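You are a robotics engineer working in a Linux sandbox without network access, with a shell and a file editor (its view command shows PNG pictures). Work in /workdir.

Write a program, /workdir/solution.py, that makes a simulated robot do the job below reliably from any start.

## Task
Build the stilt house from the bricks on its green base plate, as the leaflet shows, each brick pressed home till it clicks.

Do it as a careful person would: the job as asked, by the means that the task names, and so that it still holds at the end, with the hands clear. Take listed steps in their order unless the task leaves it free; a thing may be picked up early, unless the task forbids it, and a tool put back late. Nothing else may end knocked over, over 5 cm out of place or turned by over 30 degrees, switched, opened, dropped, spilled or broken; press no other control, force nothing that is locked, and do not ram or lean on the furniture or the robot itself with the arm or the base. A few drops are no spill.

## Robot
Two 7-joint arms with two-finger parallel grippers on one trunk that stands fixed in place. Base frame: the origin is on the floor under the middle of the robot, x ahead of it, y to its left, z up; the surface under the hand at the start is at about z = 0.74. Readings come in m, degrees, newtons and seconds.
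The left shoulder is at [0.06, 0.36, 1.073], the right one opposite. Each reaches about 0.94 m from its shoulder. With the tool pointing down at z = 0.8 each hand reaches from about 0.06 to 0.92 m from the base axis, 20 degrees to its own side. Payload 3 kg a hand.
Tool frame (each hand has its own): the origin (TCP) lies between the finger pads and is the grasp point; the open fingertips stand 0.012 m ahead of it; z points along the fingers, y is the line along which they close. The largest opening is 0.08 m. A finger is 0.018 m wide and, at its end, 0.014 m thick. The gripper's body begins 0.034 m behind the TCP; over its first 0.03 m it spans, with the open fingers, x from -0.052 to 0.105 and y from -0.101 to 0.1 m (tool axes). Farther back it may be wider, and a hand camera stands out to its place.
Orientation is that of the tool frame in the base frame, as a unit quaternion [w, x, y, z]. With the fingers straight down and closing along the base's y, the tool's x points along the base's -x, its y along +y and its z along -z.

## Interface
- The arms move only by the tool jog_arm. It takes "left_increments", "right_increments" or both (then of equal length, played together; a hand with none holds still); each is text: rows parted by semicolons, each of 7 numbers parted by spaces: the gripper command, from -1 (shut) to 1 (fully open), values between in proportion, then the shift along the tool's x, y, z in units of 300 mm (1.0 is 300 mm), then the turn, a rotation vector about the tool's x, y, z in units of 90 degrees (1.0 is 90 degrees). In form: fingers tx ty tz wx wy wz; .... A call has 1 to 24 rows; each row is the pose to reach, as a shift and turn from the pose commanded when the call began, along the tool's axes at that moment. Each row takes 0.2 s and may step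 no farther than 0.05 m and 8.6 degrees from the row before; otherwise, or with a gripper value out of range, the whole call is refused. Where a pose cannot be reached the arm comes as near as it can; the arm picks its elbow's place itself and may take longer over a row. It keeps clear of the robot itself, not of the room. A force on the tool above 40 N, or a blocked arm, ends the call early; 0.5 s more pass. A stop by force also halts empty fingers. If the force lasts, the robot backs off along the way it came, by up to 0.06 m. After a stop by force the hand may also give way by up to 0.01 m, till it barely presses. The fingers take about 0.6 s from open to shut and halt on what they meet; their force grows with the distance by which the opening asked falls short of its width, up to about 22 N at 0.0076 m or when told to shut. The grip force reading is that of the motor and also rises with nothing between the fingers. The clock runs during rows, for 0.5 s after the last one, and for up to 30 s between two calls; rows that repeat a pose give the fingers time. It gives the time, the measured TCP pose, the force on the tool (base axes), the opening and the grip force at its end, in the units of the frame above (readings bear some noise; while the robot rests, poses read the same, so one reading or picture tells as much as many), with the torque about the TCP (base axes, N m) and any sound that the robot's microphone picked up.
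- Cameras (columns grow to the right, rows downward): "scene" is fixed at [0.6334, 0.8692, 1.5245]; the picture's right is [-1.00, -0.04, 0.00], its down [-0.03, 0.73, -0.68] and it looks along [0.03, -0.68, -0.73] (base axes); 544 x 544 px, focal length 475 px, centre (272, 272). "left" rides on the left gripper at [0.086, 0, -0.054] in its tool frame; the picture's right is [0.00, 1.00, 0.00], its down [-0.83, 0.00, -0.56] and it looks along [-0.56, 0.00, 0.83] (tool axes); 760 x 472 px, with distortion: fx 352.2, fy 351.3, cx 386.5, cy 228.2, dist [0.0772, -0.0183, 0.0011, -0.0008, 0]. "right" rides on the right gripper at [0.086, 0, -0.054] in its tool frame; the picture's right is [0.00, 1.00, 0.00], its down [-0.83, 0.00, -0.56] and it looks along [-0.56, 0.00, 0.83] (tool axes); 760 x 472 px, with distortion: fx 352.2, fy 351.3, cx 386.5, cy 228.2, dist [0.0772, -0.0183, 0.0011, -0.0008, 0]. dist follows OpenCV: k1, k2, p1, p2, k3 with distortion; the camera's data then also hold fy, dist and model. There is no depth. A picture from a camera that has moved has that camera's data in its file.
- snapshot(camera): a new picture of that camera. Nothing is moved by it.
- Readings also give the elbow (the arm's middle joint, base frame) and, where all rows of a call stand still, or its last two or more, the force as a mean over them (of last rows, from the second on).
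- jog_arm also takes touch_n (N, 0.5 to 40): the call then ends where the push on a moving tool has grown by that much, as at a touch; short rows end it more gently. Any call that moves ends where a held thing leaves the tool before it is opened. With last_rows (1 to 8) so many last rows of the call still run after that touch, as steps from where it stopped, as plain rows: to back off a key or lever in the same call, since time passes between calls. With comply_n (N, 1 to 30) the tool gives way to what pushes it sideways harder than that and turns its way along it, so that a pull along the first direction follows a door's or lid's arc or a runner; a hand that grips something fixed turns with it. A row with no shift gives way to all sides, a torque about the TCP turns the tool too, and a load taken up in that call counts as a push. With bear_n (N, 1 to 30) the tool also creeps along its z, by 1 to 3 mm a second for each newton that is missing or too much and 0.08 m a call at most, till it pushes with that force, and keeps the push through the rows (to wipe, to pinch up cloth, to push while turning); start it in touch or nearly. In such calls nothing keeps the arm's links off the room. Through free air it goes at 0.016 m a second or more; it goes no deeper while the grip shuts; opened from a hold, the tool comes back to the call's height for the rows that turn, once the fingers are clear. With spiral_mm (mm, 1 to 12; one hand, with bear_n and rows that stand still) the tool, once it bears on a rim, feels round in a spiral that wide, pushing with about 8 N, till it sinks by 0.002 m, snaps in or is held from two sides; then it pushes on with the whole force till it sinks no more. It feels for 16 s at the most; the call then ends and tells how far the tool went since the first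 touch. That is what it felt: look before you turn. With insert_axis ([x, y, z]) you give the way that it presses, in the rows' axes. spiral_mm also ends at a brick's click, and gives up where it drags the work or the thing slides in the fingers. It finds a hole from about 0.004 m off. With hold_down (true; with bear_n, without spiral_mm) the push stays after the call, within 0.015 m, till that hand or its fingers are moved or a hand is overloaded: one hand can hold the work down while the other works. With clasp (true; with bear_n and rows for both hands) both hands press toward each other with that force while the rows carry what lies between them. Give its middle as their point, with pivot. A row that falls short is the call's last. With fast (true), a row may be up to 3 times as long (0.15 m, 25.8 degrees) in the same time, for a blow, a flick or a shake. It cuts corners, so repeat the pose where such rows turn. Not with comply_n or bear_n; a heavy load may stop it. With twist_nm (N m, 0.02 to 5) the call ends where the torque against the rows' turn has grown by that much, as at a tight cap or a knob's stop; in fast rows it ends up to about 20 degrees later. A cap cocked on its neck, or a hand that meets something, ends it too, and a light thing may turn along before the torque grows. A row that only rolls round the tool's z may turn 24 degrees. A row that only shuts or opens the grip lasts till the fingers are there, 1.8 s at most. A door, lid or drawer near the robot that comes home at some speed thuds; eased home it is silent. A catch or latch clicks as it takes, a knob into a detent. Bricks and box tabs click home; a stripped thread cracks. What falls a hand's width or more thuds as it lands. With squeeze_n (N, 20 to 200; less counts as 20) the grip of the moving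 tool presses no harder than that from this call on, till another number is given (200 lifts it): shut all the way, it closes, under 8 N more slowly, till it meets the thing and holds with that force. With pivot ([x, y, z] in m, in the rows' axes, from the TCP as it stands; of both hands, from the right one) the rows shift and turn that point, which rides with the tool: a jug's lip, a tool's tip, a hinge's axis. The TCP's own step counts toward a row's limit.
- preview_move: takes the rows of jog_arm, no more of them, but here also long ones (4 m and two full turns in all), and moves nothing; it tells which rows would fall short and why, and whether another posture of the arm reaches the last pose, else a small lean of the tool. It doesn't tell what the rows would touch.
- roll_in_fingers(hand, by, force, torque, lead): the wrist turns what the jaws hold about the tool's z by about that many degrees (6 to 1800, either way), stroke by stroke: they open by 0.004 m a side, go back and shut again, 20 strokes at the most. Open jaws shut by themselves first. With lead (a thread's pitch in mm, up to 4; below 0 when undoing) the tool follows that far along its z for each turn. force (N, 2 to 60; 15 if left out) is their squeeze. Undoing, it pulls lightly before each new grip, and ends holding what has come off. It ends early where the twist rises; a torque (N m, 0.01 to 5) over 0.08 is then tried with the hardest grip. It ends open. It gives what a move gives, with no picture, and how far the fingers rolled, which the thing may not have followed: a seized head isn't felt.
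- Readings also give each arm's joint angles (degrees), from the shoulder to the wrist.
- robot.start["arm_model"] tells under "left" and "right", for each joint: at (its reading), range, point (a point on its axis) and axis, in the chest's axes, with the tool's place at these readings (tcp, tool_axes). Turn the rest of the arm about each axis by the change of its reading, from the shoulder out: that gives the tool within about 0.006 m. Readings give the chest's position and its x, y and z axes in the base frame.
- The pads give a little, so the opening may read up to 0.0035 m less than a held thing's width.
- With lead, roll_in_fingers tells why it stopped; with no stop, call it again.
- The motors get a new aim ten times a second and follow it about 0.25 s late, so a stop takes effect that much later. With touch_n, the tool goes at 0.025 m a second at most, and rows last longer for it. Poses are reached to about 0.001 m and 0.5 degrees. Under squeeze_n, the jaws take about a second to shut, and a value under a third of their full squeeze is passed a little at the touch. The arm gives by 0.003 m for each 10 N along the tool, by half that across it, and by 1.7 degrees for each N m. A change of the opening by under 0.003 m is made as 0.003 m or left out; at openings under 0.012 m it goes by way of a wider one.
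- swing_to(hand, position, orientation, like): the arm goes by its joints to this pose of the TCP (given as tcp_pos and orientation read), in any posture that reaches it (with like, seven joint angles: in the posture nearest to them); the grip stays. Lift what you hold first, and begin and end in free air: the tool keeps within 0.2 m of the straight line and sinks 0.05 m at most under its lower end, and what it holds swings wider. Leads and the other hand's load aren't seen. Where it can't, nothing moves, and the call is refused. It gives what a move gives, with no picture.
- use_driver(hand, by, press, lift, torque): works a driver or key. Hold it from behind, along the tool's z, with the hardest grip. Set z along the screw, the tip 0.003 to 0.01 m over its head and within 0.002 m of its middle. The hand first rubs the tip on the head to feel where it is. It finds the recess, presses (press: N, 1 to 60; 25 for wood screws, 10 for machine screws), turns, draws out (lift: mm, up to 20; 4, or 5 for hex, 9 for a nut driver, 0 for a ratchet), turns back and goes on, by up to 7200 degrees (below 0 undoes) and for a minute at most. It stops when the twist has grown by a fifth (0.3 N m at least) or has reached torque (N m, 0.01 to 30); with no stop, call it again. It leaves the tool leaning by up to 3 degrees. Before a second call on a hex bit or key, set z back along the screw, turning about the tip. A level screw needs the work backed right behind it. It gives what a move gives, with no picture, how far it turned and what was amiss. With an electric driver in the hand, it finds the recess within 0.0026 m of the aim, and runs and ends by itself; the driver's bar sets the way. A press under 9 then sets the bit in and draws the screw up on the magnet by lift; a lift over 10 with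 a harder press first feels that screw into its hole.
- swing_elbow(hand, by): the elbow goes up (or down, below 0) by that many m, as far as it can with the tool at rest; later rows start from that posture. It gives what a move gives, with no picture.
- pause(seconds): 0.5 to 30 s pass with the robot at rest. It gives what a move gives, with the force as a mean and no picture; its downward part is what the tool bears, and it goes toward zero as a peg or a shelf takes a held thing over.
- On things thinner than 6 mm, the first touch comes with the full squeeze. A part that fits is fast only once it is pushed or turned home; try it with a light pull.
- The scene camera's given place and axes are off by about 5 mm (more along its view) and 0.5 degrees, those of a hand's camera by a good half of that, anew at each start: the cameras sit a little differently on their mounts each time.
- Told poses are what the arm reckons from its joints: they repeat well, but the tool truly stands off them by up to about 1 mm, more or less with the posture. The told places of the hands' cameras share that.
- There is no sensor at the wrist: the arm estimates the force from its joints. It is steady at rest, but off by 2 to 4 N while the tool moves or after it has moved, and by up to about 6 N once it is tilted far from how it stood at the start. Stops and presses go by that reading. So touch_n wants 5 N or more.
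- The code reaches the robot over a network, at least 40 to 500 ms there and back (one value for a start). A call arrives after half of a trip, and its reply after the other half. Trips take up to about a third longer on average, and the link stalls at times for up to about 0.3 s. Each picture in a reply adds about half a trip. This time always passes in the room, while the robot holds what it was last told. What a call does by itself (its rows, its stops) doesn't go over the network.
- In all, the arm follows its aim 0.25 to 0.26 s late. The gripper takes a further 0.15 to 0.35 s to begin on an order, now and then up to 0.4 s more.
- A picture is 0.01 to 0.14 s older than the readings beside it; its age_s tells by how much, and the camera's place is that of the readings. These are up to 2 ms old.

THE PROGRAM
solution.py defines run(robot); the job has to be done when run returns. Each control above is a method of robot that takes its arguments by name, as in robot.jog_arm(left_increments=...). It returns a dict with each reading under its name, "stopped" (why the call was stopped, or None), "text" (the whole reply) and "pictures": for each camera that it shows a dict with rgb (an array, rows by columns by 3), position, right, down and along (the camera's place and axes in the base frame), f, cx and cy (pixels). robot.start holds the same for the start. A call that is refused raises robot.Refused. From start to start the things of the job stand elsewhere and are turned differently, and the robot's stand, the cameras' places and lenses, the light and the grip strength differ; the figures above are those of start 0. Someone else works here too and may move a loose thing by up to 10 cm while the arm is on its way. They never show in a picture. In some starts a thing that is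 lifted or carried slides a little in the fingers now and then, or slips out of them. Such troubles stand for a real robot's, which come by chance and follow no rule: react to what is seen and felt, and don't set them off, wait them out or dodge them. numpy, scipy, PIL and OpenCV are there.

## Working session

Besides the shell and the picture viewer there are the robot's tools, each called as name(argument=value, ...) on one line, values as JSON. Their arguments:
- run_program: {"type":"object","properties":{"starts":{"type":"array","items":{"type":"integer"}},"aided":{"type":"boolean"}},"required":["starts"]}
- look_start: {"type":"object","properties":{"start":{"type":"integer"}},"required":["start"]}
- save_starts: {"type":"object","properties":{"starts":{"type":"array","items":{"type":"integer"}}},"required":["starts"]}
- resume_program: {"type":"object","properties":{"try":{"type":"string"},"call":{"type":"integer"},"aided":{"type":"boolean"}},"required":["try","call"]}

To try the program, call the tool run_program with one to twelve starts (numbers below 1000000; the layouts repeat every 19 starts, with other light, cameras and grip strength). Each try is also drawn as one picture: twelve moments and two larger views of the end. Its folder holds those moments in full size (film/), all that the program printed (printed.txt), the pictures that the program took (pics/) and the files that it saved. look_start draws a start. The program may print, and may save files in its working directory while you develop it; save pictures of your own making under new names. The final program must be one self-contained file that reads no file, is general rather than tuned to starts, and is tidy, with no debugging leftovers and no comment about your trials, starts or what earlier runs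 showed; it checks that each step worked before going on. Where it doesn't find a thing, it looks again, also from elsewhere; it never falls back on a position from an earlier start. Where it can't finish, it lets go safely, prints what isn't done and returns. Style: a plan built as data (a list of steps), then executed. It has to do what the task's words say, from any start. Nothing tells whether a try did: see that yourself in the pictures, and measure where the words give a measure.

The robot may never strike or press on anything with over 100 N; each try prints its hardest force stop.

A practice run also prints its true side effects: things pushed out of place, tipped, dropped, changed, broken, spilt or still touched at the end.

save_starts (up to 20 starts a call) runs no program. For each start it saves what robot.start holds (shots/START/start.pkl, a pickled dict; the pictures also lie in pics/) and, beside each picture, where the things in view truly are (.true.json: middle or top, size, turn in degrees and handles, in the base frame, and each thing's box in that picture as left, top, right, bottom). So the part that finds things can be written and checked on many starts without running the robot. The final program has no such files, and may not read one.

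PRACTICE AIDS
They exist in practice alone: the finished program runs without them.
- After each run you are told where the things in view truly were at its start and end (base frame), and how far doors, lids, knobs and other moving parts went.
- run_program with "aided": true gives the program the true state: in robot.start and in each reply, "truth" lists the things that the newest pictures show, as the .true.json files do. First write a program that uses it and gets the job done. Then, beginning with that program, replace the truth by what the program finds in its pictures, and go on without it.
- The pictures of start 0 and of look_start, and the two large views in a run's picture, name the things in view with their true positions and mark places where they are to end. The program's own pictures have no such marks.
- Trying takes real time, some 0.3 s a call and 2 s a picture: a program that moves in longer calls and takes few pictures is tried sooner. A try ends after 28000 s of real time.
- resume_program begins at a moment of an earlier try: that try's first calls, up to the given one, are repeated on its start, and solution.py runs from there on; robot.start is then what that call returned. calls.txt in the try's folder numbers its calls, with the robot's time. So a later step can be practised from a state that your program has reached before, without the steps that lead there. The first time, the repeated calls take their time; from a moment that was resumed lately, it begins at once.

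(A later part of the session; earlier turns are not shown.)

```bash
cd /workdir && mkdir -p dev && cat > dev/base0.py <<'E'
import numpy as np, cv2, pickle, time
from scipy.spatial.transform import Rotation as Rot

def quat_R(q):
    return Rot.from_quat([q[1], q[2], q[3], q[0]]).as_matrix()
def rz(d): return Rot.from_euler('z', d, degrees=True).as_matrix()
def ry(d): return Rot.from_euler('y', d, degrees=True).as_matrix()
def rx(d): return Rot.from_euler('x', d, degrees=True).as_matrix()
DOWN = np.diag([-1., 1., -1.])
CAM = np.array([0.086, 0, -0.054])

class Arm:
    def __init__(s, robot, side):
        s.robot, s.side = robot, side
        s.grip = 1.0
        s.take(robot.start)
    def take(s, r):
        s.r = r
        s.p = np.array(r[s.side + '_tcp_pos']); s.R = quat_R(r[s.side + '_orientation'])
    def rows(s, p, R, step=0.045, turn=8.0, hold=0):
        d = s.R.T @ (np.asarray(p) - s.p); w = Rot.from_matrix(s.R.T @ R).as_rotvec(degrees=True)
        n = int(max(1, np.ceil(np.linalg.norm(d) / step), np.ceil(np.linalg.norm(w) / turn)))
        fr = [(i + 1) / n for i in range(n)] + [1] * hold
        return ';'.join(' '.join('%.6f' % v for v in [s.grip, *(d * f / 0.3), *(w * f / 90)]) for f in fr)
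    def go(s, p, R, step=0.045, turn=8.0, hold=0, **kw):
        r = s.robot.jog_arm(**{s.side + '_increments': s.rows(p, R, step, turn, hold)}, **kw)
        s.take(r)
        return r
E
cat dev/base0.py > solution.py; cat >> solution.py <<'E'
def run(robot):
    T = robot.start['truth']
    print(T)
    things = T['things'] if isinstance(T, dict) else T
    pl = [t for t in things if 'plate' in t['name']][0]
    o = np.array(pl['centre']); o[2] = pl['foot_top_z'][0]
    Rp = rz(pl['yaw'] + 90)
    L = Arm(robot, 'left')
    n = np.array([-0.866, 0, 0.5]); up = np.array([0.5, 0, 0.866]); b = np.array([0.201, 0, 0.006])
    R = Rp @ ry(-26) @ DOWN
    out = []
    first = True
    for (y, h, d) in [(0, 0.16, 0.30), (0.1, 0.24, 0.17), (0, 0.24, 0.17), (-0.1, 0.24, 0.17), (-0.1, 0.15, 0.17), (0, 0.15, 0.17), (0.1, 0.15, 0.17), (0.08, 0.07, 0.17), (-0.08, 0.07, 0.17)]:
        c = o + Rp @ (b + up * h + n * d + np.array([0, y, 0]))
        p = c - R @ CAM
        print(robot.preview_move(left_increments=L.rows(p, R))['text'])
        t=time.time()
        r = L.go(p, R, hold=1)
        print(r['text'] if first else r['stopped'], list(r['pictures']), time.time()-t, p, L.p)
        t=time.time()
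        s = robot.snapshot(camera='left')
        if first: print(s['text'], list(s), time.time()-t)
        first = False
        out.append(s['pictures']['left'])
    pickle.dump(out, open('leaf.pkl', 'wb'))
E
```

```text
(no output)
```

run_program(starts=[0], aided=true)

```text
start 0: the program ran to its end; ended at 20 s after 27 calls; force stops 0; side effects: none; picture: runs/002_start0/film.png
truly, at the start (base frame, m): green base plate middle [0.747, 0.201, 0.756], turned -82.0 degrees; brown round brick middle [0.729, -0.148, 0.763], turned 95.0 degrees; brown round brick middle [0.715, 0.557, 0.763], turned -85.0 degrees; brown round brick middle [0.647, 0.543, 0.763], turned -84.0 degrees; brown round brick middle [0.785, -0.094, 0.763], turned -81.0 degrees; orange two-by-six brick middle [0.797, 0.403, 0.763], turned 99.0 degrees; orange two-by-six brick middle [0.717, -0.048, 0.763], turned -84.0 degrees; yellow two-by-six brick middle [0.78, 0.528, 0.763], turned -82.0 degrees; yellow two-by-six brick middle [0.659, -0.122, 0.763], turned 98.0 degrees; red two-by-two sloped brick middle [0.783, -0.028, 0.763], turned 93.0 degrees; red two-by-two sloped brick middle [0.704, 0.045, 0.763], turned -84.0 degrees; white two-by-six brick middle [0.722, 0.455, 0.763], turned -82.0 degrees; white two-by-six brick middle [0.594, 0.426, 0.763], turned -84.0 degrees; red two-by-three sloped brick middle [0.653, 0.474, 0.763], turned -82.0 degrees; red two-by-three sloped brick middle [0.665, 0.389, 0.763], turned 100.0 degrees; red two-by-three sloped brick middle [0.58, 0.528, 0.763], turned -80.0 degrees
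truly, at the end (base frame, m): green base plate middle [0.747, 0.201, 0.756], turned -82.0 degrees; brown round brick middle [0.729, -0.148, 0.763], turned 95.0 degrees; brown round brick middle [0.715, 0.557, 0.763], turned -85.0 degrees; brown round brick middle [0.647, 0.543, 0.763], turned -84.0 degrees; brown round brick middle [0.785, -0.094, 0.763], turned -81.0 degrees; orange two-by-six brick middle [0.797, 0.403, 0.763], turned 99.0 degrees; orange two-by-six brick middle [0.717, -0.048, 0.763], turned -84.0 degrees; yellow two-by-six brick middle [0.78, 0.528, 0.763], turned -82.0 degrees; yellow two-by-six brick middle [0.659, -0.122, 0.763], turned 98.0 degrees; red two-by-two sloped brick middle [0.783, -0.028, 0.763], turned 93.0 degrees; red two-by-two sloped brick middle [0.704, 0.045, 0.763], turned -84.0 degrees; white two-by-six brick middle [0.722, 0.455, 0.763], turned -82.0 degrees; white two-by-six brick middle [0.594, 0.426, 0.763], turned -84.0 degrees; red two-by-three sloped brick middle [0.653, 0.474, 0.763], turned -82.0 degrees; red two-by-three sloped brick middle [0.665, 0.389, 0.763], turned 100.0 degrees; red two-by-three sloped brick middle [0.58, 0.528, 0.763], turned -80.0 degrees
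gles: [12.8, 40.5, -2.5, 72.5, -9.8, 42.7, 24.9]
left_elbow: [0.322, 0.304, 1.2599]
right_tcp_pos: [0.5243, -0.1154, 0.9946]
right_orientation: [-0.002, 0.0, 1.0, -0.001]
right_force: [1.0, 0.1, -0.6]
right_wrist_torque: [-0.1, 0.02, 0.05]
right_opening: 0.08
right_finger_force: 0.1
right_joint angles: [23.2, 1.5, 4.6, 128.7, -0.2, 50.0, 27.9]
right_elbow: [0.1407, -0.318, 1.387]
left joints allow a turn about the tool's z of: [250.0, -110.0]
chest position: [0.0001, -0.0001, 1.0731]
chest axes: [[1.0, -0.0002, 0.0], [0.0002, 1.0, 0.0], [0.0, 0.0, 1.0]] [] 0.9729175567626953 [0.8679794  0.21800255 1.03472504] [0.8675 0.218  1.0343]
taken ['stopped', 'text', 'taken', 'truth', 'pictures'] 0.6443145275115967
left hand would fall short: row 3, 4, 5 (row 3: the arm is stretched; short by 0.021 m and 0.0 degrees; no clear posture reaches the last pose from here)
None [] 0.6692476272583008 [1.00515719 0.33826438 1.03900504] [0.934  0.2777 1.0348]
left hand would fall short: row 1, 2, 3 (row 1: the arm is stretched; short by 0.031 m and 0.0 degrees; no clear posture reaches the last pose from here)
None [] 0.4110534191131592 [1.0190745  0.23923758 1.03900504] [0.9339 0.2775 1.037 ]
left hand would fall short: row 1, 2, 3, 4 (row 1: the arm is stretched; short by 0.042 m and 0.0 degrees; no clear posture reaches the last pose from here)
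None [] 0.6010782718658447 [1.03299181 0.14021077 1.03900504] [0.9339 0.2761 1.0365]
left hand would fall short: row 1, 2, 3, 4 (row 1: the arm is stretched; short by 0.038 m and 0.0 degrees; no clear posture reaches the last pose from here)
None [] 0.49422430992126465 [0.98842975 0.13394798 0.96106504] [0.9338 0.2717 1.0334]
left hand would fall short: row 1, 2, 3 (row 1: the arm is stretched; short by 0.028 m and 0.0 degrees; no clear posture reaches the last pose from here)
None [] 0.43349289894104004 [0.97451243 0.23297479 0.96106504] [0.9339 0.2708 1.0318]
left hand would fall short: row 1, 2, 3 (row 1: the arm is stretched; short by 0.011 m and 0.0 degrees; no clear posture reaches the last pose from here)
None [] 0.5265519618988037 [0.96059512 0.33200159 0.96106504] [0.9383 0.2842 1.0157]
every row is in reach
None [] 0.7442994117736816 [0.92376786 0.30662931 0.89178504] [0.9242 0.3073 0.892 ]
left hand would fall short: row 3, 4 (row 3: the arm is stretched; short by 0.038 m and 0.0 degrees; no clear posture reaches the last pose from here)
None [] 0.7101762294769287 [0.94603556 0.14818642 0.89178504] [0.9343 0.2248 0.8922]
```

```bash
cd /workdir && ls -R runs/002_start0 | head -60; head -c 3000 runs/002_start0/printed.txt | tail -c 600; cat runs/002_start0/calls.txt | cut -c1-200 | head; python3 -c "
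import pickle,cv2,numpy as np
o=pickle.load(open('runs/002_start0/leaf.pkl','rb'))
for i,p in enumerate(o):
    cv2.imwrite(f'tmp/leaf{i}.png',cv2.resize(p['rgb'][::-1,::-1,::-1],None,fx=2.2,fy=2.2,interpolation=cv2.INTER_CUBIC))
"
```

```text
runs/002_start0:
calls.txt
film
film.png
leaf.pkl
pics
printed.txt
solution.py

runs/002_start0/film:
00_0s.png
01_0s.png
02_5s.png
03_5s.png
04_5s.png
05_11s.png
06_11s.png
07_17s.png
08_17s.png
09_17s.png
10_20s.png
11_20s.png

runs/002_start0/pics:
000_left.json
000_left.png
000_right.json
000_right.png
000_scene.json
000_scene.png
003_left.json
003_left.png
006_left.json
006_left.png
010_left.json
010_left.png
013_left.json
013_left.png
017_left.json
017_left.png
020_left.json
020_left.png
023_left.json
023_left.png
027_left.json
027_left.png
030_left.json
030_left.png
'size': [0.048, 0.032, 0.023], 'yaw': -80.0, 'tilt': 0, 'foot_top_z': [0.751, 0.774]}]
every row is in reach
time_s: 2.6
left_tcp_pos: [0.8675, 0.218, 1.0343]
left_orientation: [0.225, -0.066, 0.972, 0.015]
left_force: [1.1, 0.2, 1.0]
left_wrist_torque: [-0.01, 0.19, -0.07]
left_opening: 0.08
left_finger_force: 0.0
left_joint angles: [12.8, 40.5, -2.5, 72.5, -9.8, 42.7, 24.9]
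left_elbow: [0.322, 0.304, 1.2599]
right_tcp_pos: [0.5243, -0.1154, 0.9946]
right_orientation: [-0.002, 0.0, 1.0, -0.001]
right_force: [1.0, 0.1, -0.6]
right_wrist_torque: [-0.1, 0.02, 0.05]
right_opening: 0.08
right_fing1 0.2 s preview_move
2 2.6 s jog_arm
3 2.9 s snapshot
4 3.4 s preview_move
5 4.9 s jog_arm
6 5.2 s snapshot
7 5.6 s preview_move
8 6.6 s jog_arm
9 6.9 s snapshot
10 7.4 s preview_move
```

View /workdir/tmp/leaf1.png

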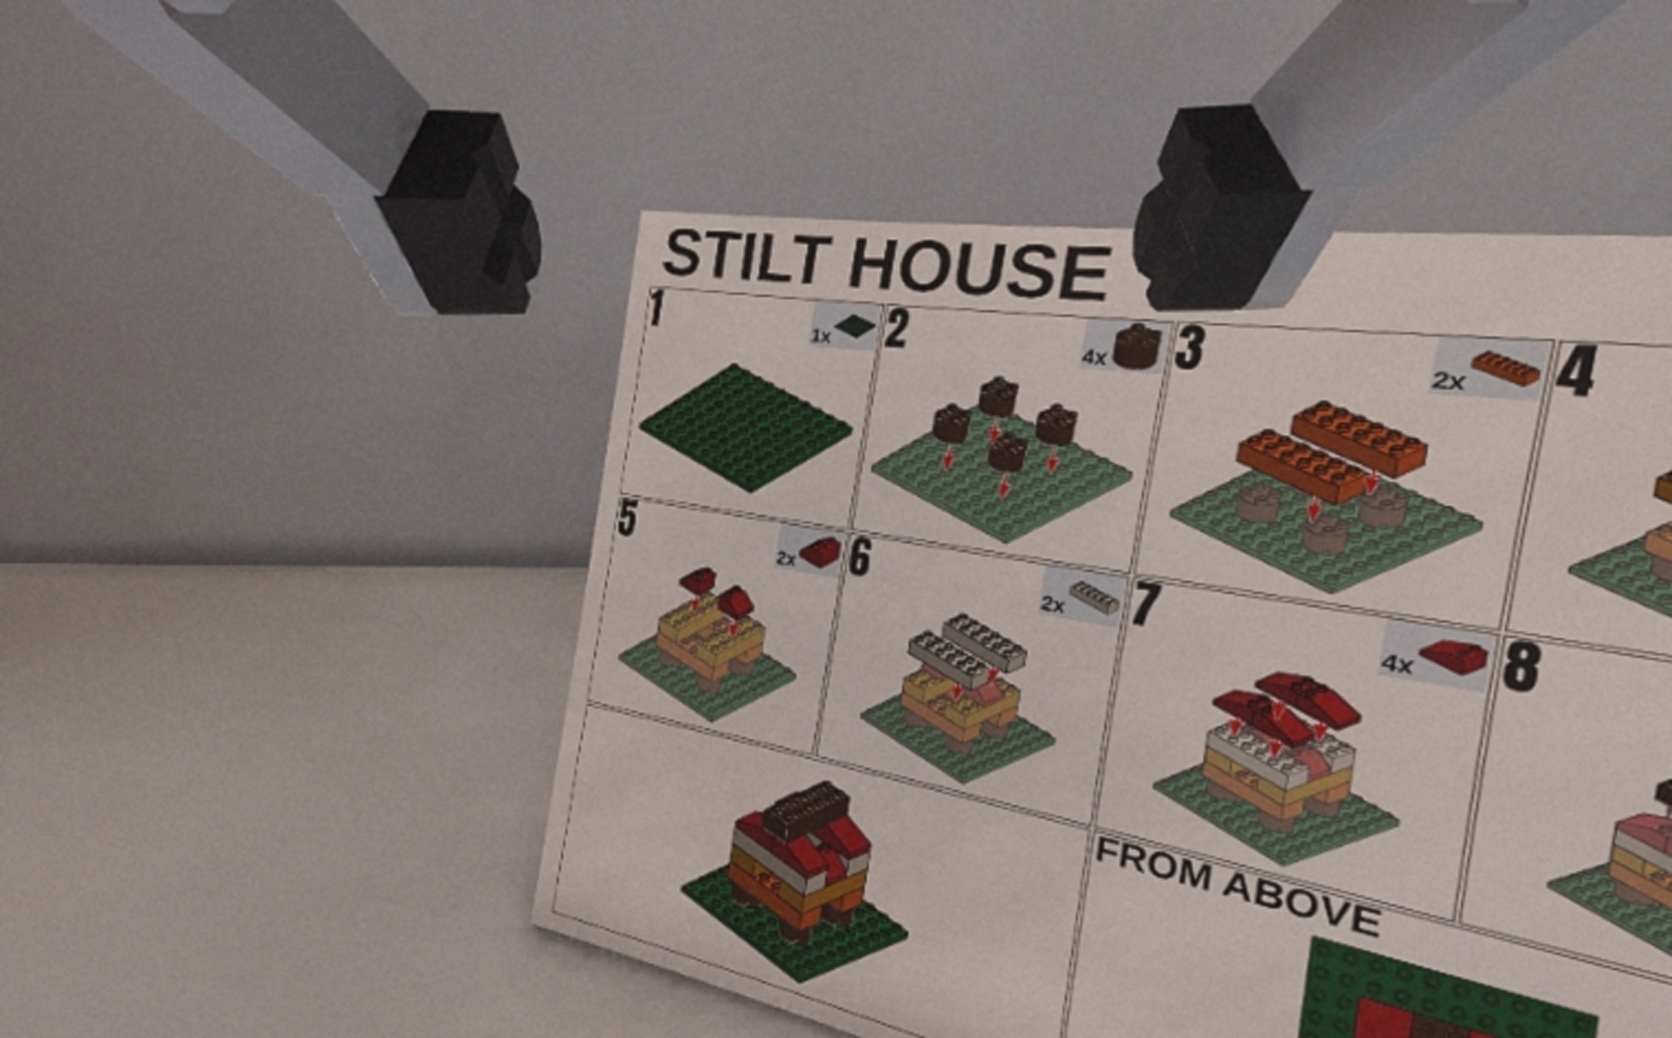

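View /workdir/tmp/leaf8.png

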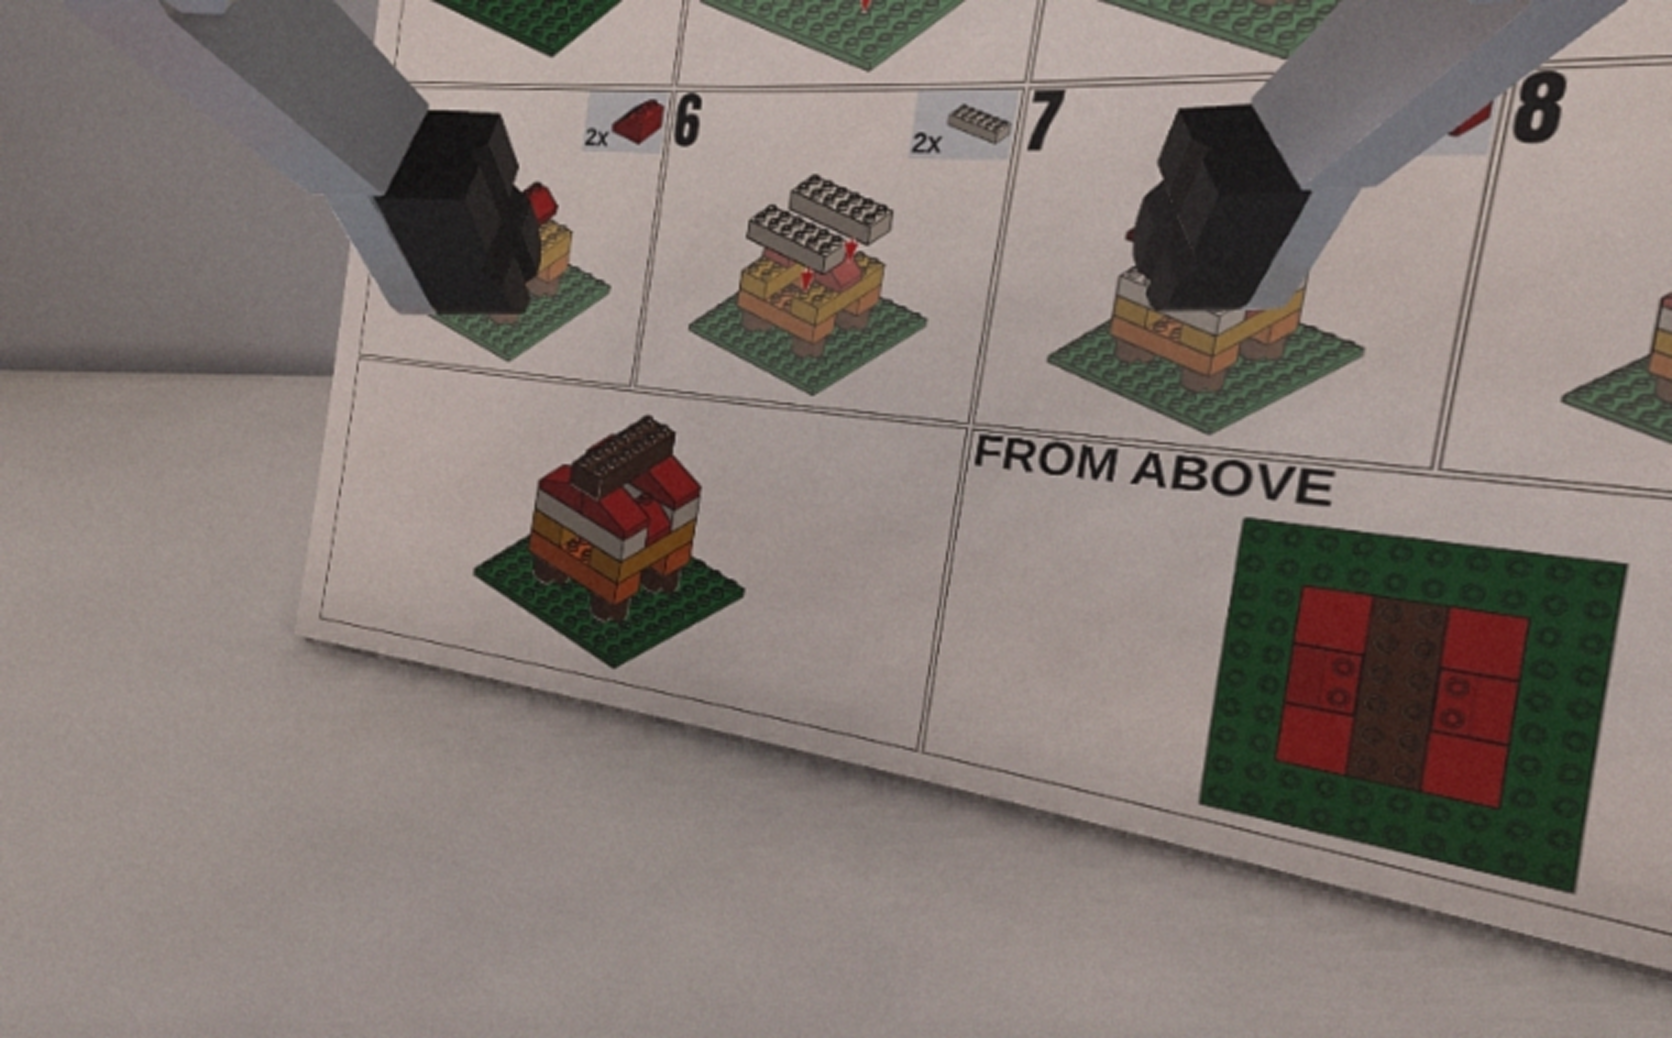

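View /workdir/tmp/leaf7.png

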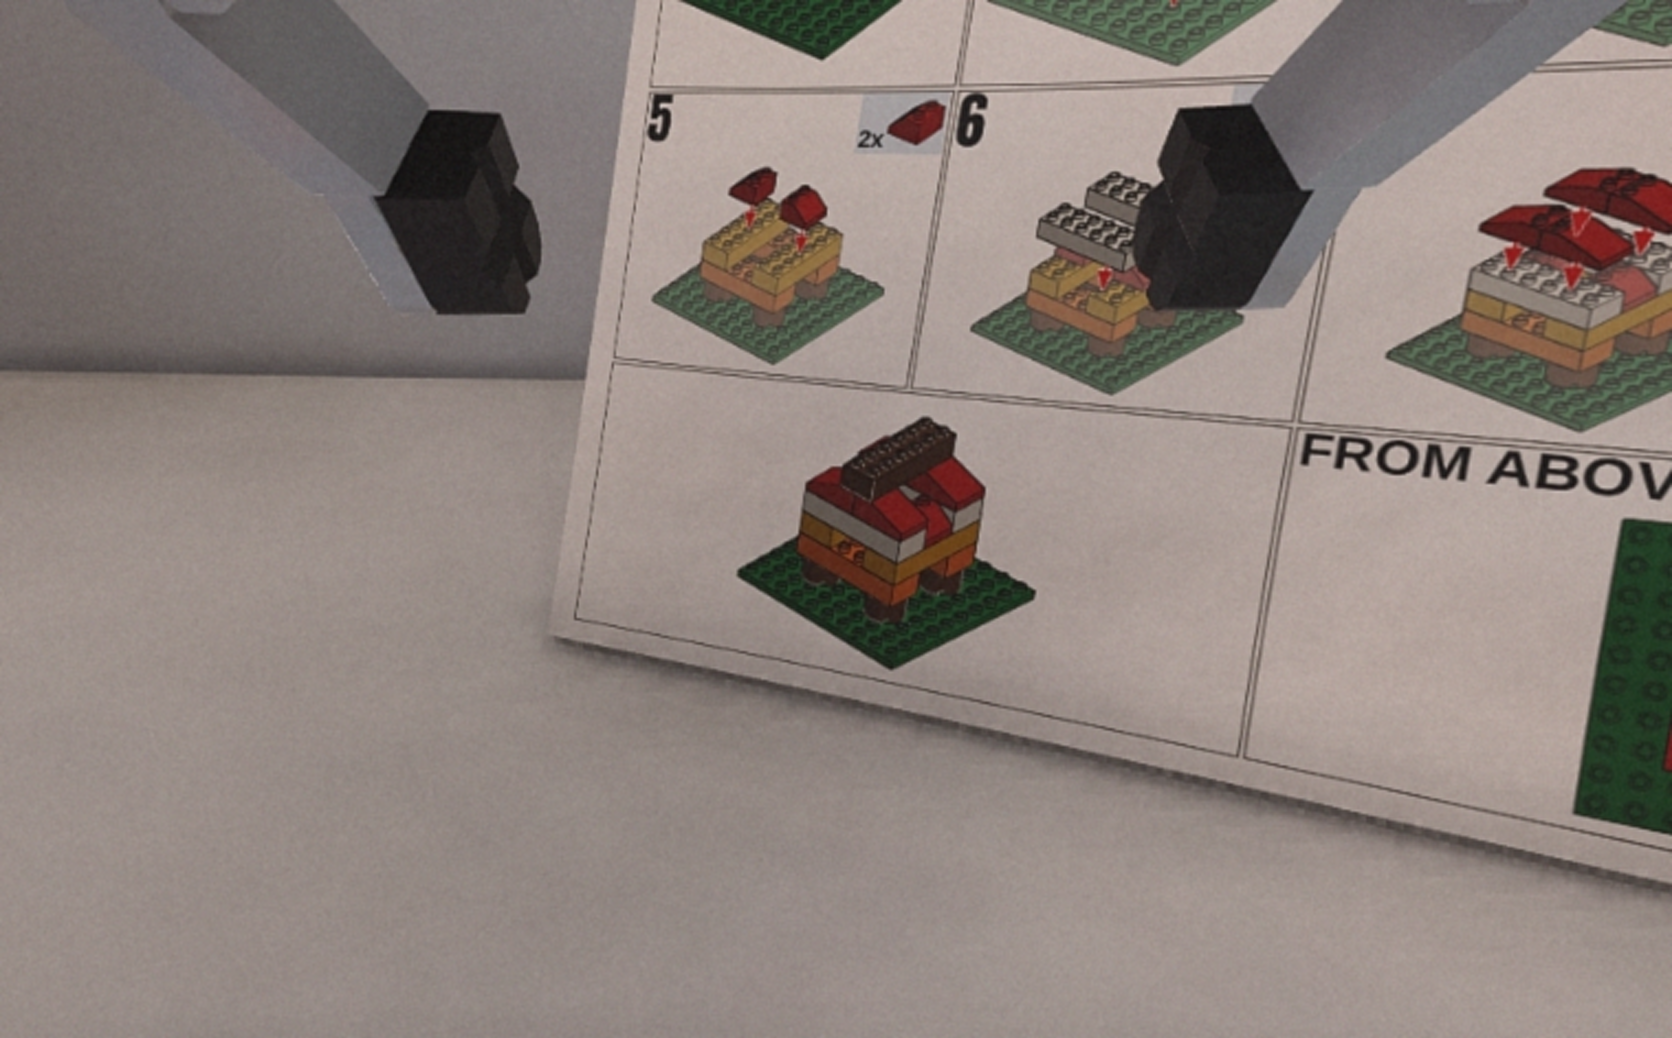

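View /workdir/tmp/leaf0.png

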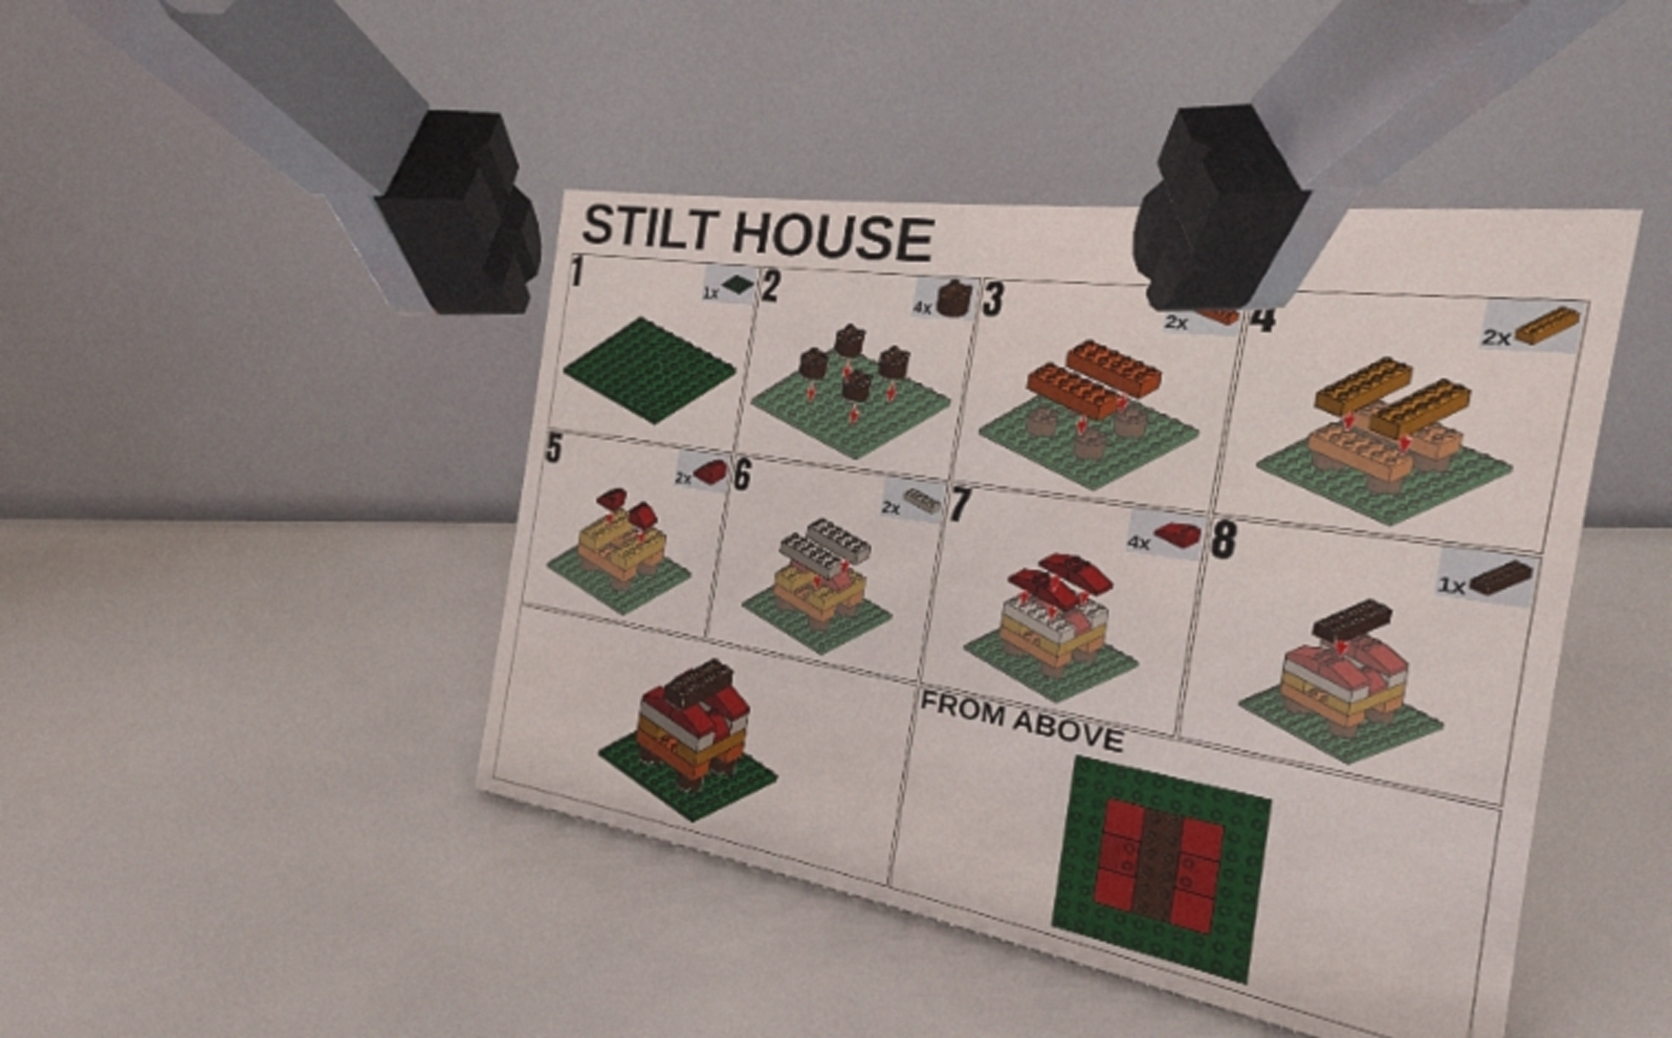

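View /workdir/runs/002_start0/film.png

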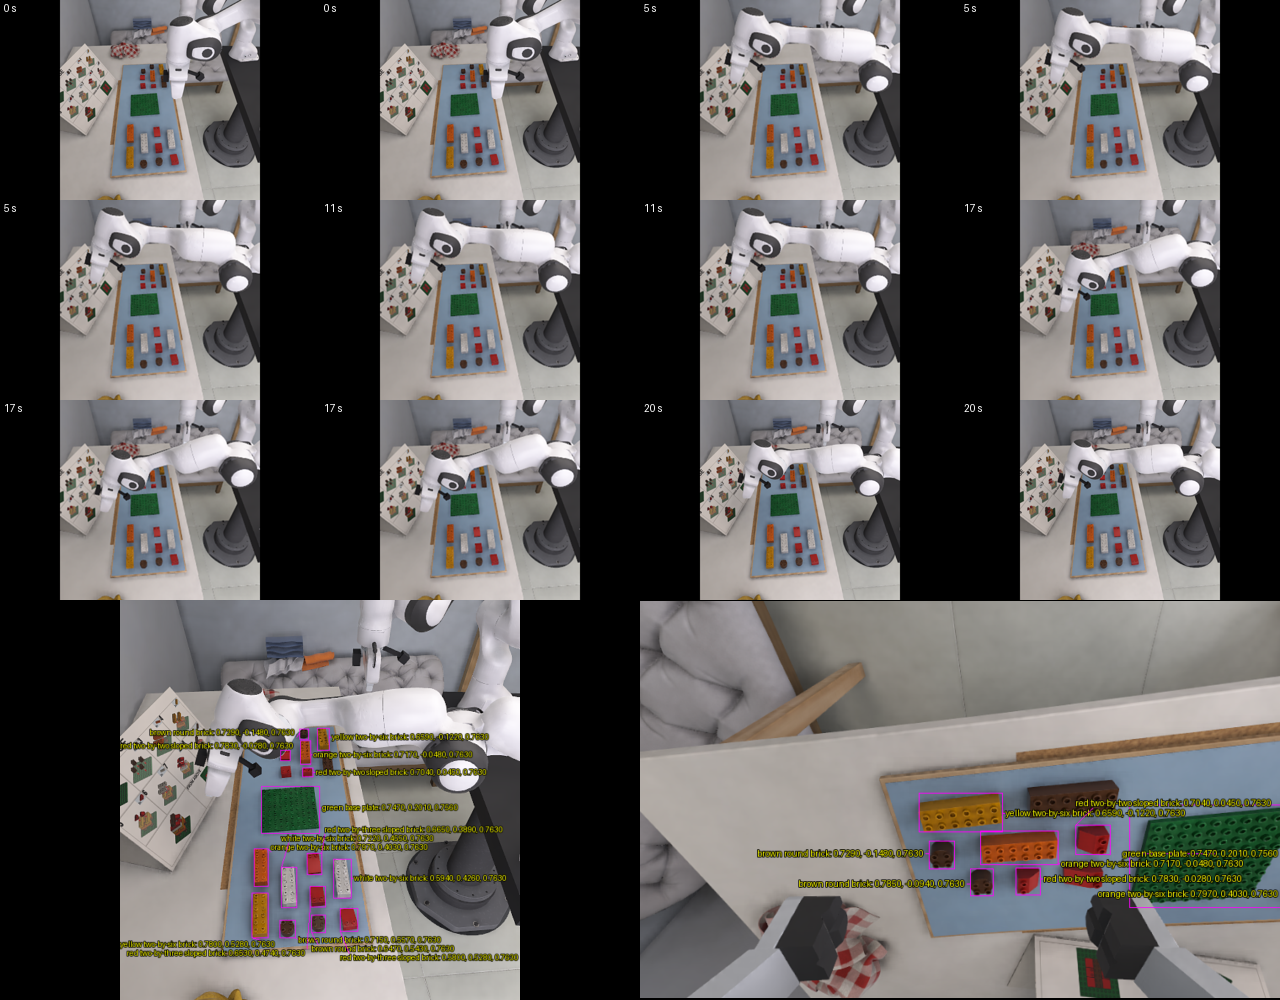

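```bash
cd /workdir && cat > tmp/reach.py <<'E'
import pickle, json, numpy as np
SL=np.array([0.06,0.36]);SR=np.array([0.06,-0.36])
short={'brown round brick':'rd','orange two-by-six brick':'or','yellow two-by-six brick':'ye','white two-by-six brick':'wh','red two-by-two sloped brick':'s2','red two-by-three sloped brick':'s3','green base plate':'PL'}
for i in range(19):
    T=json.load(open(f'shots/{i}/pics/000_scene.true.json'))['things']
    p=T[0];a=np.radians(p['yaw']);R=np.array([[np.cos(a),-np.sin(a)],[np.sin(a),np.cos(a)]])
    c=np.array(p['centre'][:2])
    far=[max(np.linalg.norm(c+R@np.array([u,v])-S) for u in(-.032,.032) for v in (-.032,.032)) for S in (SL,SR)]
    s=f'{i:2d} house L{far[0]:.3f} R{far[1]:.3f} | '
    for t in T[1:]:
        q=np.array(t['centre'][:2]);s+=f"{short.get(t['name'],t['name'])}{np.linalg.norm(q-SL)*100:.0f}/{np.linalg.norm(q-SR)*100:.0f} "
    print(s)
E
python3 tmp/reach.py
```

```text
 0 house L0.747 R0.931 | rd84/70 rd68/113 rd61/108 rd86/77 or74/106 or77/73 ye74/114 ye77/64 s282/80 s272/76 wh67/105 wh54/95 s360/102 s361/96 s355/103 
 1 house L0.862 R0.798 | rd94/56 rd80/101 rd73/97 rd96/63 or86/94 or88/59 ye85/102 ye86/50 s293/65 s283/62 wh79/93 wh66/84 s372/91 s372/85 s366/92 
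 2 house L0.860 R0.833 | rd92/58 rd81/105 rd74/101 rd95/65 or86/97 or87/61 ye87/106 ye85/53 s292/68 s282/65 wh79/97 wh66/88 s373/95 s373/88 s367/96 
 3 house L0.795 R0.892 | rd87/65 rd74/110 rd67/105 rd89/72 or79/103 or81/68 ye80/111 ye80/59 s286/74 s276/72 wh73/102 wh60/93 s366/100 s366/93 s360/101 
 4 house L0.781 R0.894 | rd86/65 rd72/110 rd66/106 rd88/72 or78/103 or80/68 ye78/112 ye79/60 s285/75 s275/72 wh71/102 wh58/93 s364/100 s364/94 s359/101 
 5 house L0.739 R0.912 | rd83/68 rd68/111 rd61/106 rd85/75 or73/104 or77/70 ye73/113 ye76/62 s281/77 s271/74 wh66/103 wh53/94 s360/101 s360/95 s354/102 
 6 house L0.844 R0.804 | rd91/55 rd79/103 rd72/98 rd93/62 or85/94 or85/58 ye85/104 ye84/50 s290/65 s280/62 wh78/94 wh65/86 s371/92 s371/86 s365/94 
 7 house L0.707 R0.967 | rd80/74 rd66/116 rd59/111 rd81/81 or70/110 or73/76 ye71/118 ye73/68 s278/83 s268/80 wh64/108 wh51/98 s357/106 s357/100 s352/106 
 8 house L0.786 R0.900 | rd87/66 rd73/111 rd66/106 rd88/73 or78/103 or80/69 ye79/112 ye79/60 s285/76 s275/73 wh72/103 wh58/93 s365/100 s365/94 s359/101 
 9 house L0.741 R0.964 | rd83/74 rd69/116 rd62/111 rd85/81 or74/109 or76/76 ye74/117 ye76/68 s281/83 s271/80 wh67/108 wh54/98 s360/105 s361/100 s355/106 
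10 house L0.857 R0.826 | rd93/59 rd79/104 rd72/99 rd95/66 or85/96 or87/62 ye85/105 ye86/53 s292/68 s282/65 wh78/96 wh65/86 s371/93 s372/87 s365/94 
11 house L0.790 R0.875 | rd88/64 rd72/108 rd66/103 rd89/71 or78/101 or81/67 ye78/109 ye81/58 s286/73 s276/70 wh71/100 wh58/91 s365/98 s365/92 s359/99 
12 house L0.844 R0.834 | rd92/59 rd78/105 rd71/100 rd94/66 or84/97 or86/62 ye84/106 ye85/54 s291/69 s281/66 wh77/96 wh64/87 s370/94 s371/88 s364/95 
13 house L0.713 R0.913 | rd81/67 rd66/112 rd59/107 rd82/74 or71/105 or74/70 ye71/113 ye74/62 s279/77 s268/74 wh64/104 wh51/94 s358/101 s358/95 s352/102 
14 house L0.737 R0.907 | rd83/67 rd68/111 rd61/107 rd84/74 or73/104 or76/70 ye73/113 ye76/61 s281/76 s271/73 wh66/103 wh53/94 s360/101 s360/95 s354/102 
15 house L0.773 R0.901 | rd85/66 rd72/111 rd65/106 rd87/73 or77/104 or79/69 ye77/112 ye78/60 s284/75 s274/72 wh70/103 wh57/93 s364/101 s364/94 s358/102 
16 house L0.837 R0.796 | rd91/54 rd79/102 rd72/98 rd93/61 or84/94 or85/57 ye84/103 ye83/49 s290/64 s280/62 wh77/94 wh64/85 s371/92 s371/85 s365/94 
17 house L0.723 R0.973 | rd81/75 rd67/117 rd60/112 rd83/82 or72/110 or75/77 ye73/118 ye74/69 s279/84 s269/81 wh65/109 wh52/99 s359/106 s359/100 s354/107 
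18 house L0.765 R0.936 | rd86/71 rd70/113 rd63/108 rd87/78 or76/106 or79/74 ye75/115 ye79/65 s284/80 s274/77 wh69/105 wh55/95 s362/103 s362/97 s356/103 
```

```bash
cd /workdir && cat dev/base0.py > solution.py; cat >> solution.py <<'E'
def brief(tag, r, side='left'):
    known = ('time_s','left_','right_','chest','left joints','right joints')
    extra = [l for l in r['text'].split('\n') if not l.startswith(known)]
    print(tag, r['time_s'], r[side+'_tcp_pos'], r[side+'_orientation'], 'F', r[side+'_force'], 'T', r[side+'_wrist_torque'], 'op', r[side+'_opening'], r[side+'_finger_force'], 'stop', r['stopped'], extra, [k for k in r if not k.startswith(known) and k not in ('text','stopped','pictures','truth')])
def run(robot):
    things = robot.start['truth']
    pl = things[0]
    o = np.array(pl['centre']); z0 = o[2] = pl['foot_top_z'][0]
    Rp = rz(pl['yaw'] + 90)
    L = Arm(robot, 'left')
    out = {}
    def snap(n):
        s = robot.snapshot(camera='left'); out[n] = (s['pictures']['left'], L.p, L.R, s['truth']); return s['truth']
    def up(h): return np.array([0, 0, h])
    for idx, (u, v), mode in [(3, (0.032, 0.032), 0), (2, (0.032, -0.032), 1)]:
        b = things[idx]
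        R = rz(b['yaw'] + 90) @ DOWN
        p = np.array([*b['centre'][:2], z0 + 0.019])
        L.grip = 0.3
        brief('over', L.go(p + up(0.08), R)); snap(f'over{idx}')
        brief('near', L.go(p + up(0.03), R)); snap(f'near{idx}')
        brief('down', L.go(p, R)); snap(f'down{idx}')
        L.grip = -1
        brief('shut', L.go(L.p, L.R, hold=2)); snap(f'shut{idx}')
        brief('lift', L.go(p + up(0.06), R)); print(snap(f'lift{idx}')[:5])
        R = Rp @ DOWN
        q = o + Rp @ np.array([u, v, 0.0064 + 0.019])
        if mode: q = q + np.array([0.002, 0.001, 0])
        brief('carry', L.go(q + up(0.06), R))
        brief('hover', L.go(q + up(0.015), R)); snap(f'hover{idx}')
        brief('hover', L.go(q + up(0.008), R))
        if mode == 0:
            for k in range(16):
                r = L.go(L.p + up(-0.001), L.R, hold=2); brief('step', r)
            brief('bear', L.go(L.p, L.R, hold=10, bear_n=25))
        else:
            brief('touch', L.go(q + up(-0.003), R, touch_n=6))
            brief('spiral', L.go(L.p, L.R, hold=3, bear_n=25, spiral_mm=4))
        print(snap(f'pressed{idx}')[:5])
        L.grip = 0.1
        brief('open', L.go(L.p, L.R, hold=2))
        brief('up', L.go(q + up(0.06), R)); print(snap(f'after{idx}')[:5])
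    # is the plate loose?
    L.grip = -1
    q = o + Rp @ np.array([-0.064, 0, 0.011 + 0.012])
    brief('ov', L.go(q + up(0.05), R, hold=3))
    brief('ov', L.go(q + up(0.005), R))
    brief('touch', L.go(q + up(-0.01), R, touch_n=6))
    for k in range(4):
        brief('drag', L.go(L.p + Rp @ np.array([-0.005, 0, 0]), L.R, hold=2))
    brief('drag', L.go(L.p + Rp @ np.array([-0.045, 0, 0]), L.R, step=0.005, hold=2))
    brief('up', L.go(L.p + up(0.1), R)); print(snap(f'dragged')[:5])
    pickle.dump(out, open('out.pkl', 'wb'))
E
```

```text
(no output)
```

run_program(starts=[0], aided=true)

```text
start 0: the program ran to its end; ended at 99 s after 65 calls; force stops 0; side effects: none; picture: runs/003_start0/film.png
truly, at the start (base frame, m): green base plate middle [0.747, 0.201, 0.756], turned -82.0 degrees; brown round brick middle [0.729, -0.148, 0.763], turned 95.0 degrees; brown round brick middle [0.715, 0.557, 0.763], turned -85.0 degrees; brown round brick middle [0.647, 0.543, 0.763], turned -84.0 degrees; brown round brick middle [0.785, -0.094, 0.763], turned -81.0 degrees; orange two-by-six brick middle [0.797, 0.403, 0.763], turned 99.0 degrees; orange two-by-six brick middle [0.717, -0.048, 0.763], turned -84.0 degrees; yellow two-by-six brick middle [0.78, 0.528, 0.763], turned -82.0 degrees; yellow two-by-six brick middle [0.659, -0.122, 0.763], turned 98.0 degrees; red two-by-two sloped brick middle [0.783, -0.028, 0.763], turned 93.0 degrees; red two-by-two sloped brick middle [0.704, 0.045, 0.763], turned -84.0 degrees; white two-by-six brick middle [0.722, 0.455, 0.763], turned -82.0 degrees; white two-by-six brick middle [0.594, 0.426, 0.763], turned -84.0 degrees; red two-by-three sloped brick middle [0.653, 0.474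, 0.763], turned -82.0 degrees; red two-by-three sloped brick middle [0.665, 0.389, 0.763], turned 100.0 degrees; red two-by-three sloped brick middle [0.58, 0.528, 0.763], turned -80.0 degrees
truly, at the end (base frame, m): green base plate middle [0.739, 0.196, 0.756], turned -84.0 degrees; brown round brick middle [0.729, -0.148, 0.763], turned 95.0 degrees; brown round brick middle [0.778, 0.173, 0.772], turned -84.0 degrees; brown round brick middle [0.772, 0.232, 0.771], turned -84.0 degrees; brown round brick middle [0.785, -0.094, 0.763], turned -81.0 degrees; orange two-by-six brick middle [0.797, 0.403, 0.763], turned 99.0 degrees; orange two-by-six brick middle [0.717, -0.048, 0.763], turned -84.0 degrees; yellow two-by-six brick middle [0.78, 0.528, 0.763], turned -82.0 degrees; yellow two-by-six brick middle [0.66, -0.122, 0.763], turned 98.0 degrees; red two-by-two sloped brick middle [0.783, -0.028, 0.763], turned 93.0 degrees; red two-by-two sloped brick middle [0.704, 0.045, 0.763], turned -84.0 degrees; white two-by-six brick middle [0.722, 0.455, 0.763], turned -82.0 degrees; white two-by-six brick middle [0.594, 0.426, 0.763], turned -84.0 degrees; red two-by-three sloped brick middle [0.653, 0.474, 0.763], turned -82.0 degrees; red two-by-three sloped brick middle [0.665, 0.389, 0.763], turned 100.0 degrees; red two-by-three sloped brick middle [0.58, 0.527, 0.763], turned -80.0 degrees
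, 'yaw': -81.0, 'tilt': 8, 'foot_top_z': [0.757, 0.785]}, {'name': 'brown round brick', 'centre': [0.785, -0.094, 0.763], 'size': [0.032, 0.032, 0.023], 'yaw': -81.0, 'tilt': 0, 'foot_top_z': [0.751, 0.774]}]
ov 86.1 [0.6835, 0.1921, 0.8239] [0.001, -0.07, 0.998, -0.002] F [1.8, 0.5, 2.7] T [0.12, 0.09, -0.07] op 0.0 15.9 stop None [] []
ov 87.2 [0.6838, 0.1916, 0.779] [-0.001, -0.07, 0.998, 0.002] F [0.7, 1.6, 1.0] T [-0.08, 0.1, 0.04] op 0.0 16.5 stop None [] []
touch 88.6 [0.6835, 0.192, 0.774] [-0.001, -0.07, 0.998, 0.002] F [1.7, -0.1, 0.9] T [0.17, 0.21, -0.13] op 0.0 16.8 stop stopped in row 1 (left hand): the force on the tool changed by as much as was asked; the commanded pose now lies on the row's line, as far along as the tool got ["stopped in row 1 (left hand): the force on the tool changed by as much as was asked; the commanded pose now lies on the row's line, as far along as the tool got"] ['stopped in row 1 (left hand)']
drag 90.0 [0.6785, 0.1911, 0.7741] [-0.001, -0.07, 0.998, 0.002] F [1.5, -0.3, -0.1] T [0.02, 0.18, -0.12] op 0.0 16.8 stop None [] []
drag 91.4 [0.674, 0.191, 0.7739] [-0.001, -0.07, 0.998, 0.002] F [3.1, -0.3, 0.8] T [0.04, 0.46, -0.04] op 0.0 16.2 stop None [] []
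drag 92.8 [0.6689, 0.1895, 0.7741] [-0.001, -0.07, 0.998, 0.002] F [3.0, 1.2, 0.8] T [-0.06, 0.4, -0.03] op 0.0 16.9 stop None [] []
drag 94.4 [0.6644, 0.1895, 0.7741] [-0.001, -0.07, 0.998, 0.002] F [1.6, 0.4, 1.3] T [-0.17, 0.15, -0.18] op 0.0 16.8 stop None [] []
drag 97.4 [0.6193, 0.1828, 0.7744] [-0.001, -0.07, 0.998, 0.002] F [1.9, 0.1, 1.4] T [-0.1, 0.24, -0.09] op 0.0 16.3 stop None [] []
up 98.8 [0.6184, 0.1834, 0.8737] [0.001, -0.07, 0.998, -0.003] F [0.8, -0.8, -0.8] T [0.03, 0.17, -0.14] op 0.0 16.2 stop None [] []
[{'name': 'green base plate', 'centre': [0.739, 0.196, 0.756], 'size': [0.16, 0.16, 0.011], 'yaw': -84.0, 'tilt': 0, 'foot_top_z': [0.751, 0.761]}, {'name': 'brown round brick', 'centre': [0.729, -0.148, 0.763], 'size': [0.032, 0.032, 0.023], 'yaw': 95.0, 'tilt': 0, 'foot_top_z': [0.751, 0.774]}, {'name': 'brown round brick', 'centre': [0.778, 0.173, 0.772], 'size': [0.032, 0.032, 0.023], 'yaw': -84.0, 'tilt': 12, 'foot_top_z': [0.756, 0.788]}, {'name': 'brown round brick', 'centre': [0.772, 0.232, 0.771], 'size': [0.032, 0.032, 0.023], 'yaw': -84.0, 'tilt': 8, 'foot_top_z': [0.757, 0.785]}, {'name': 'brown round brick', 'centre': [0.785, -0.094, 0.763], 'size': [0.032, 0.032, 0.023], 'yaw': -81.0, 'tilt': 0, 'foot_top_z': [0.751, 0.774]}]
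```

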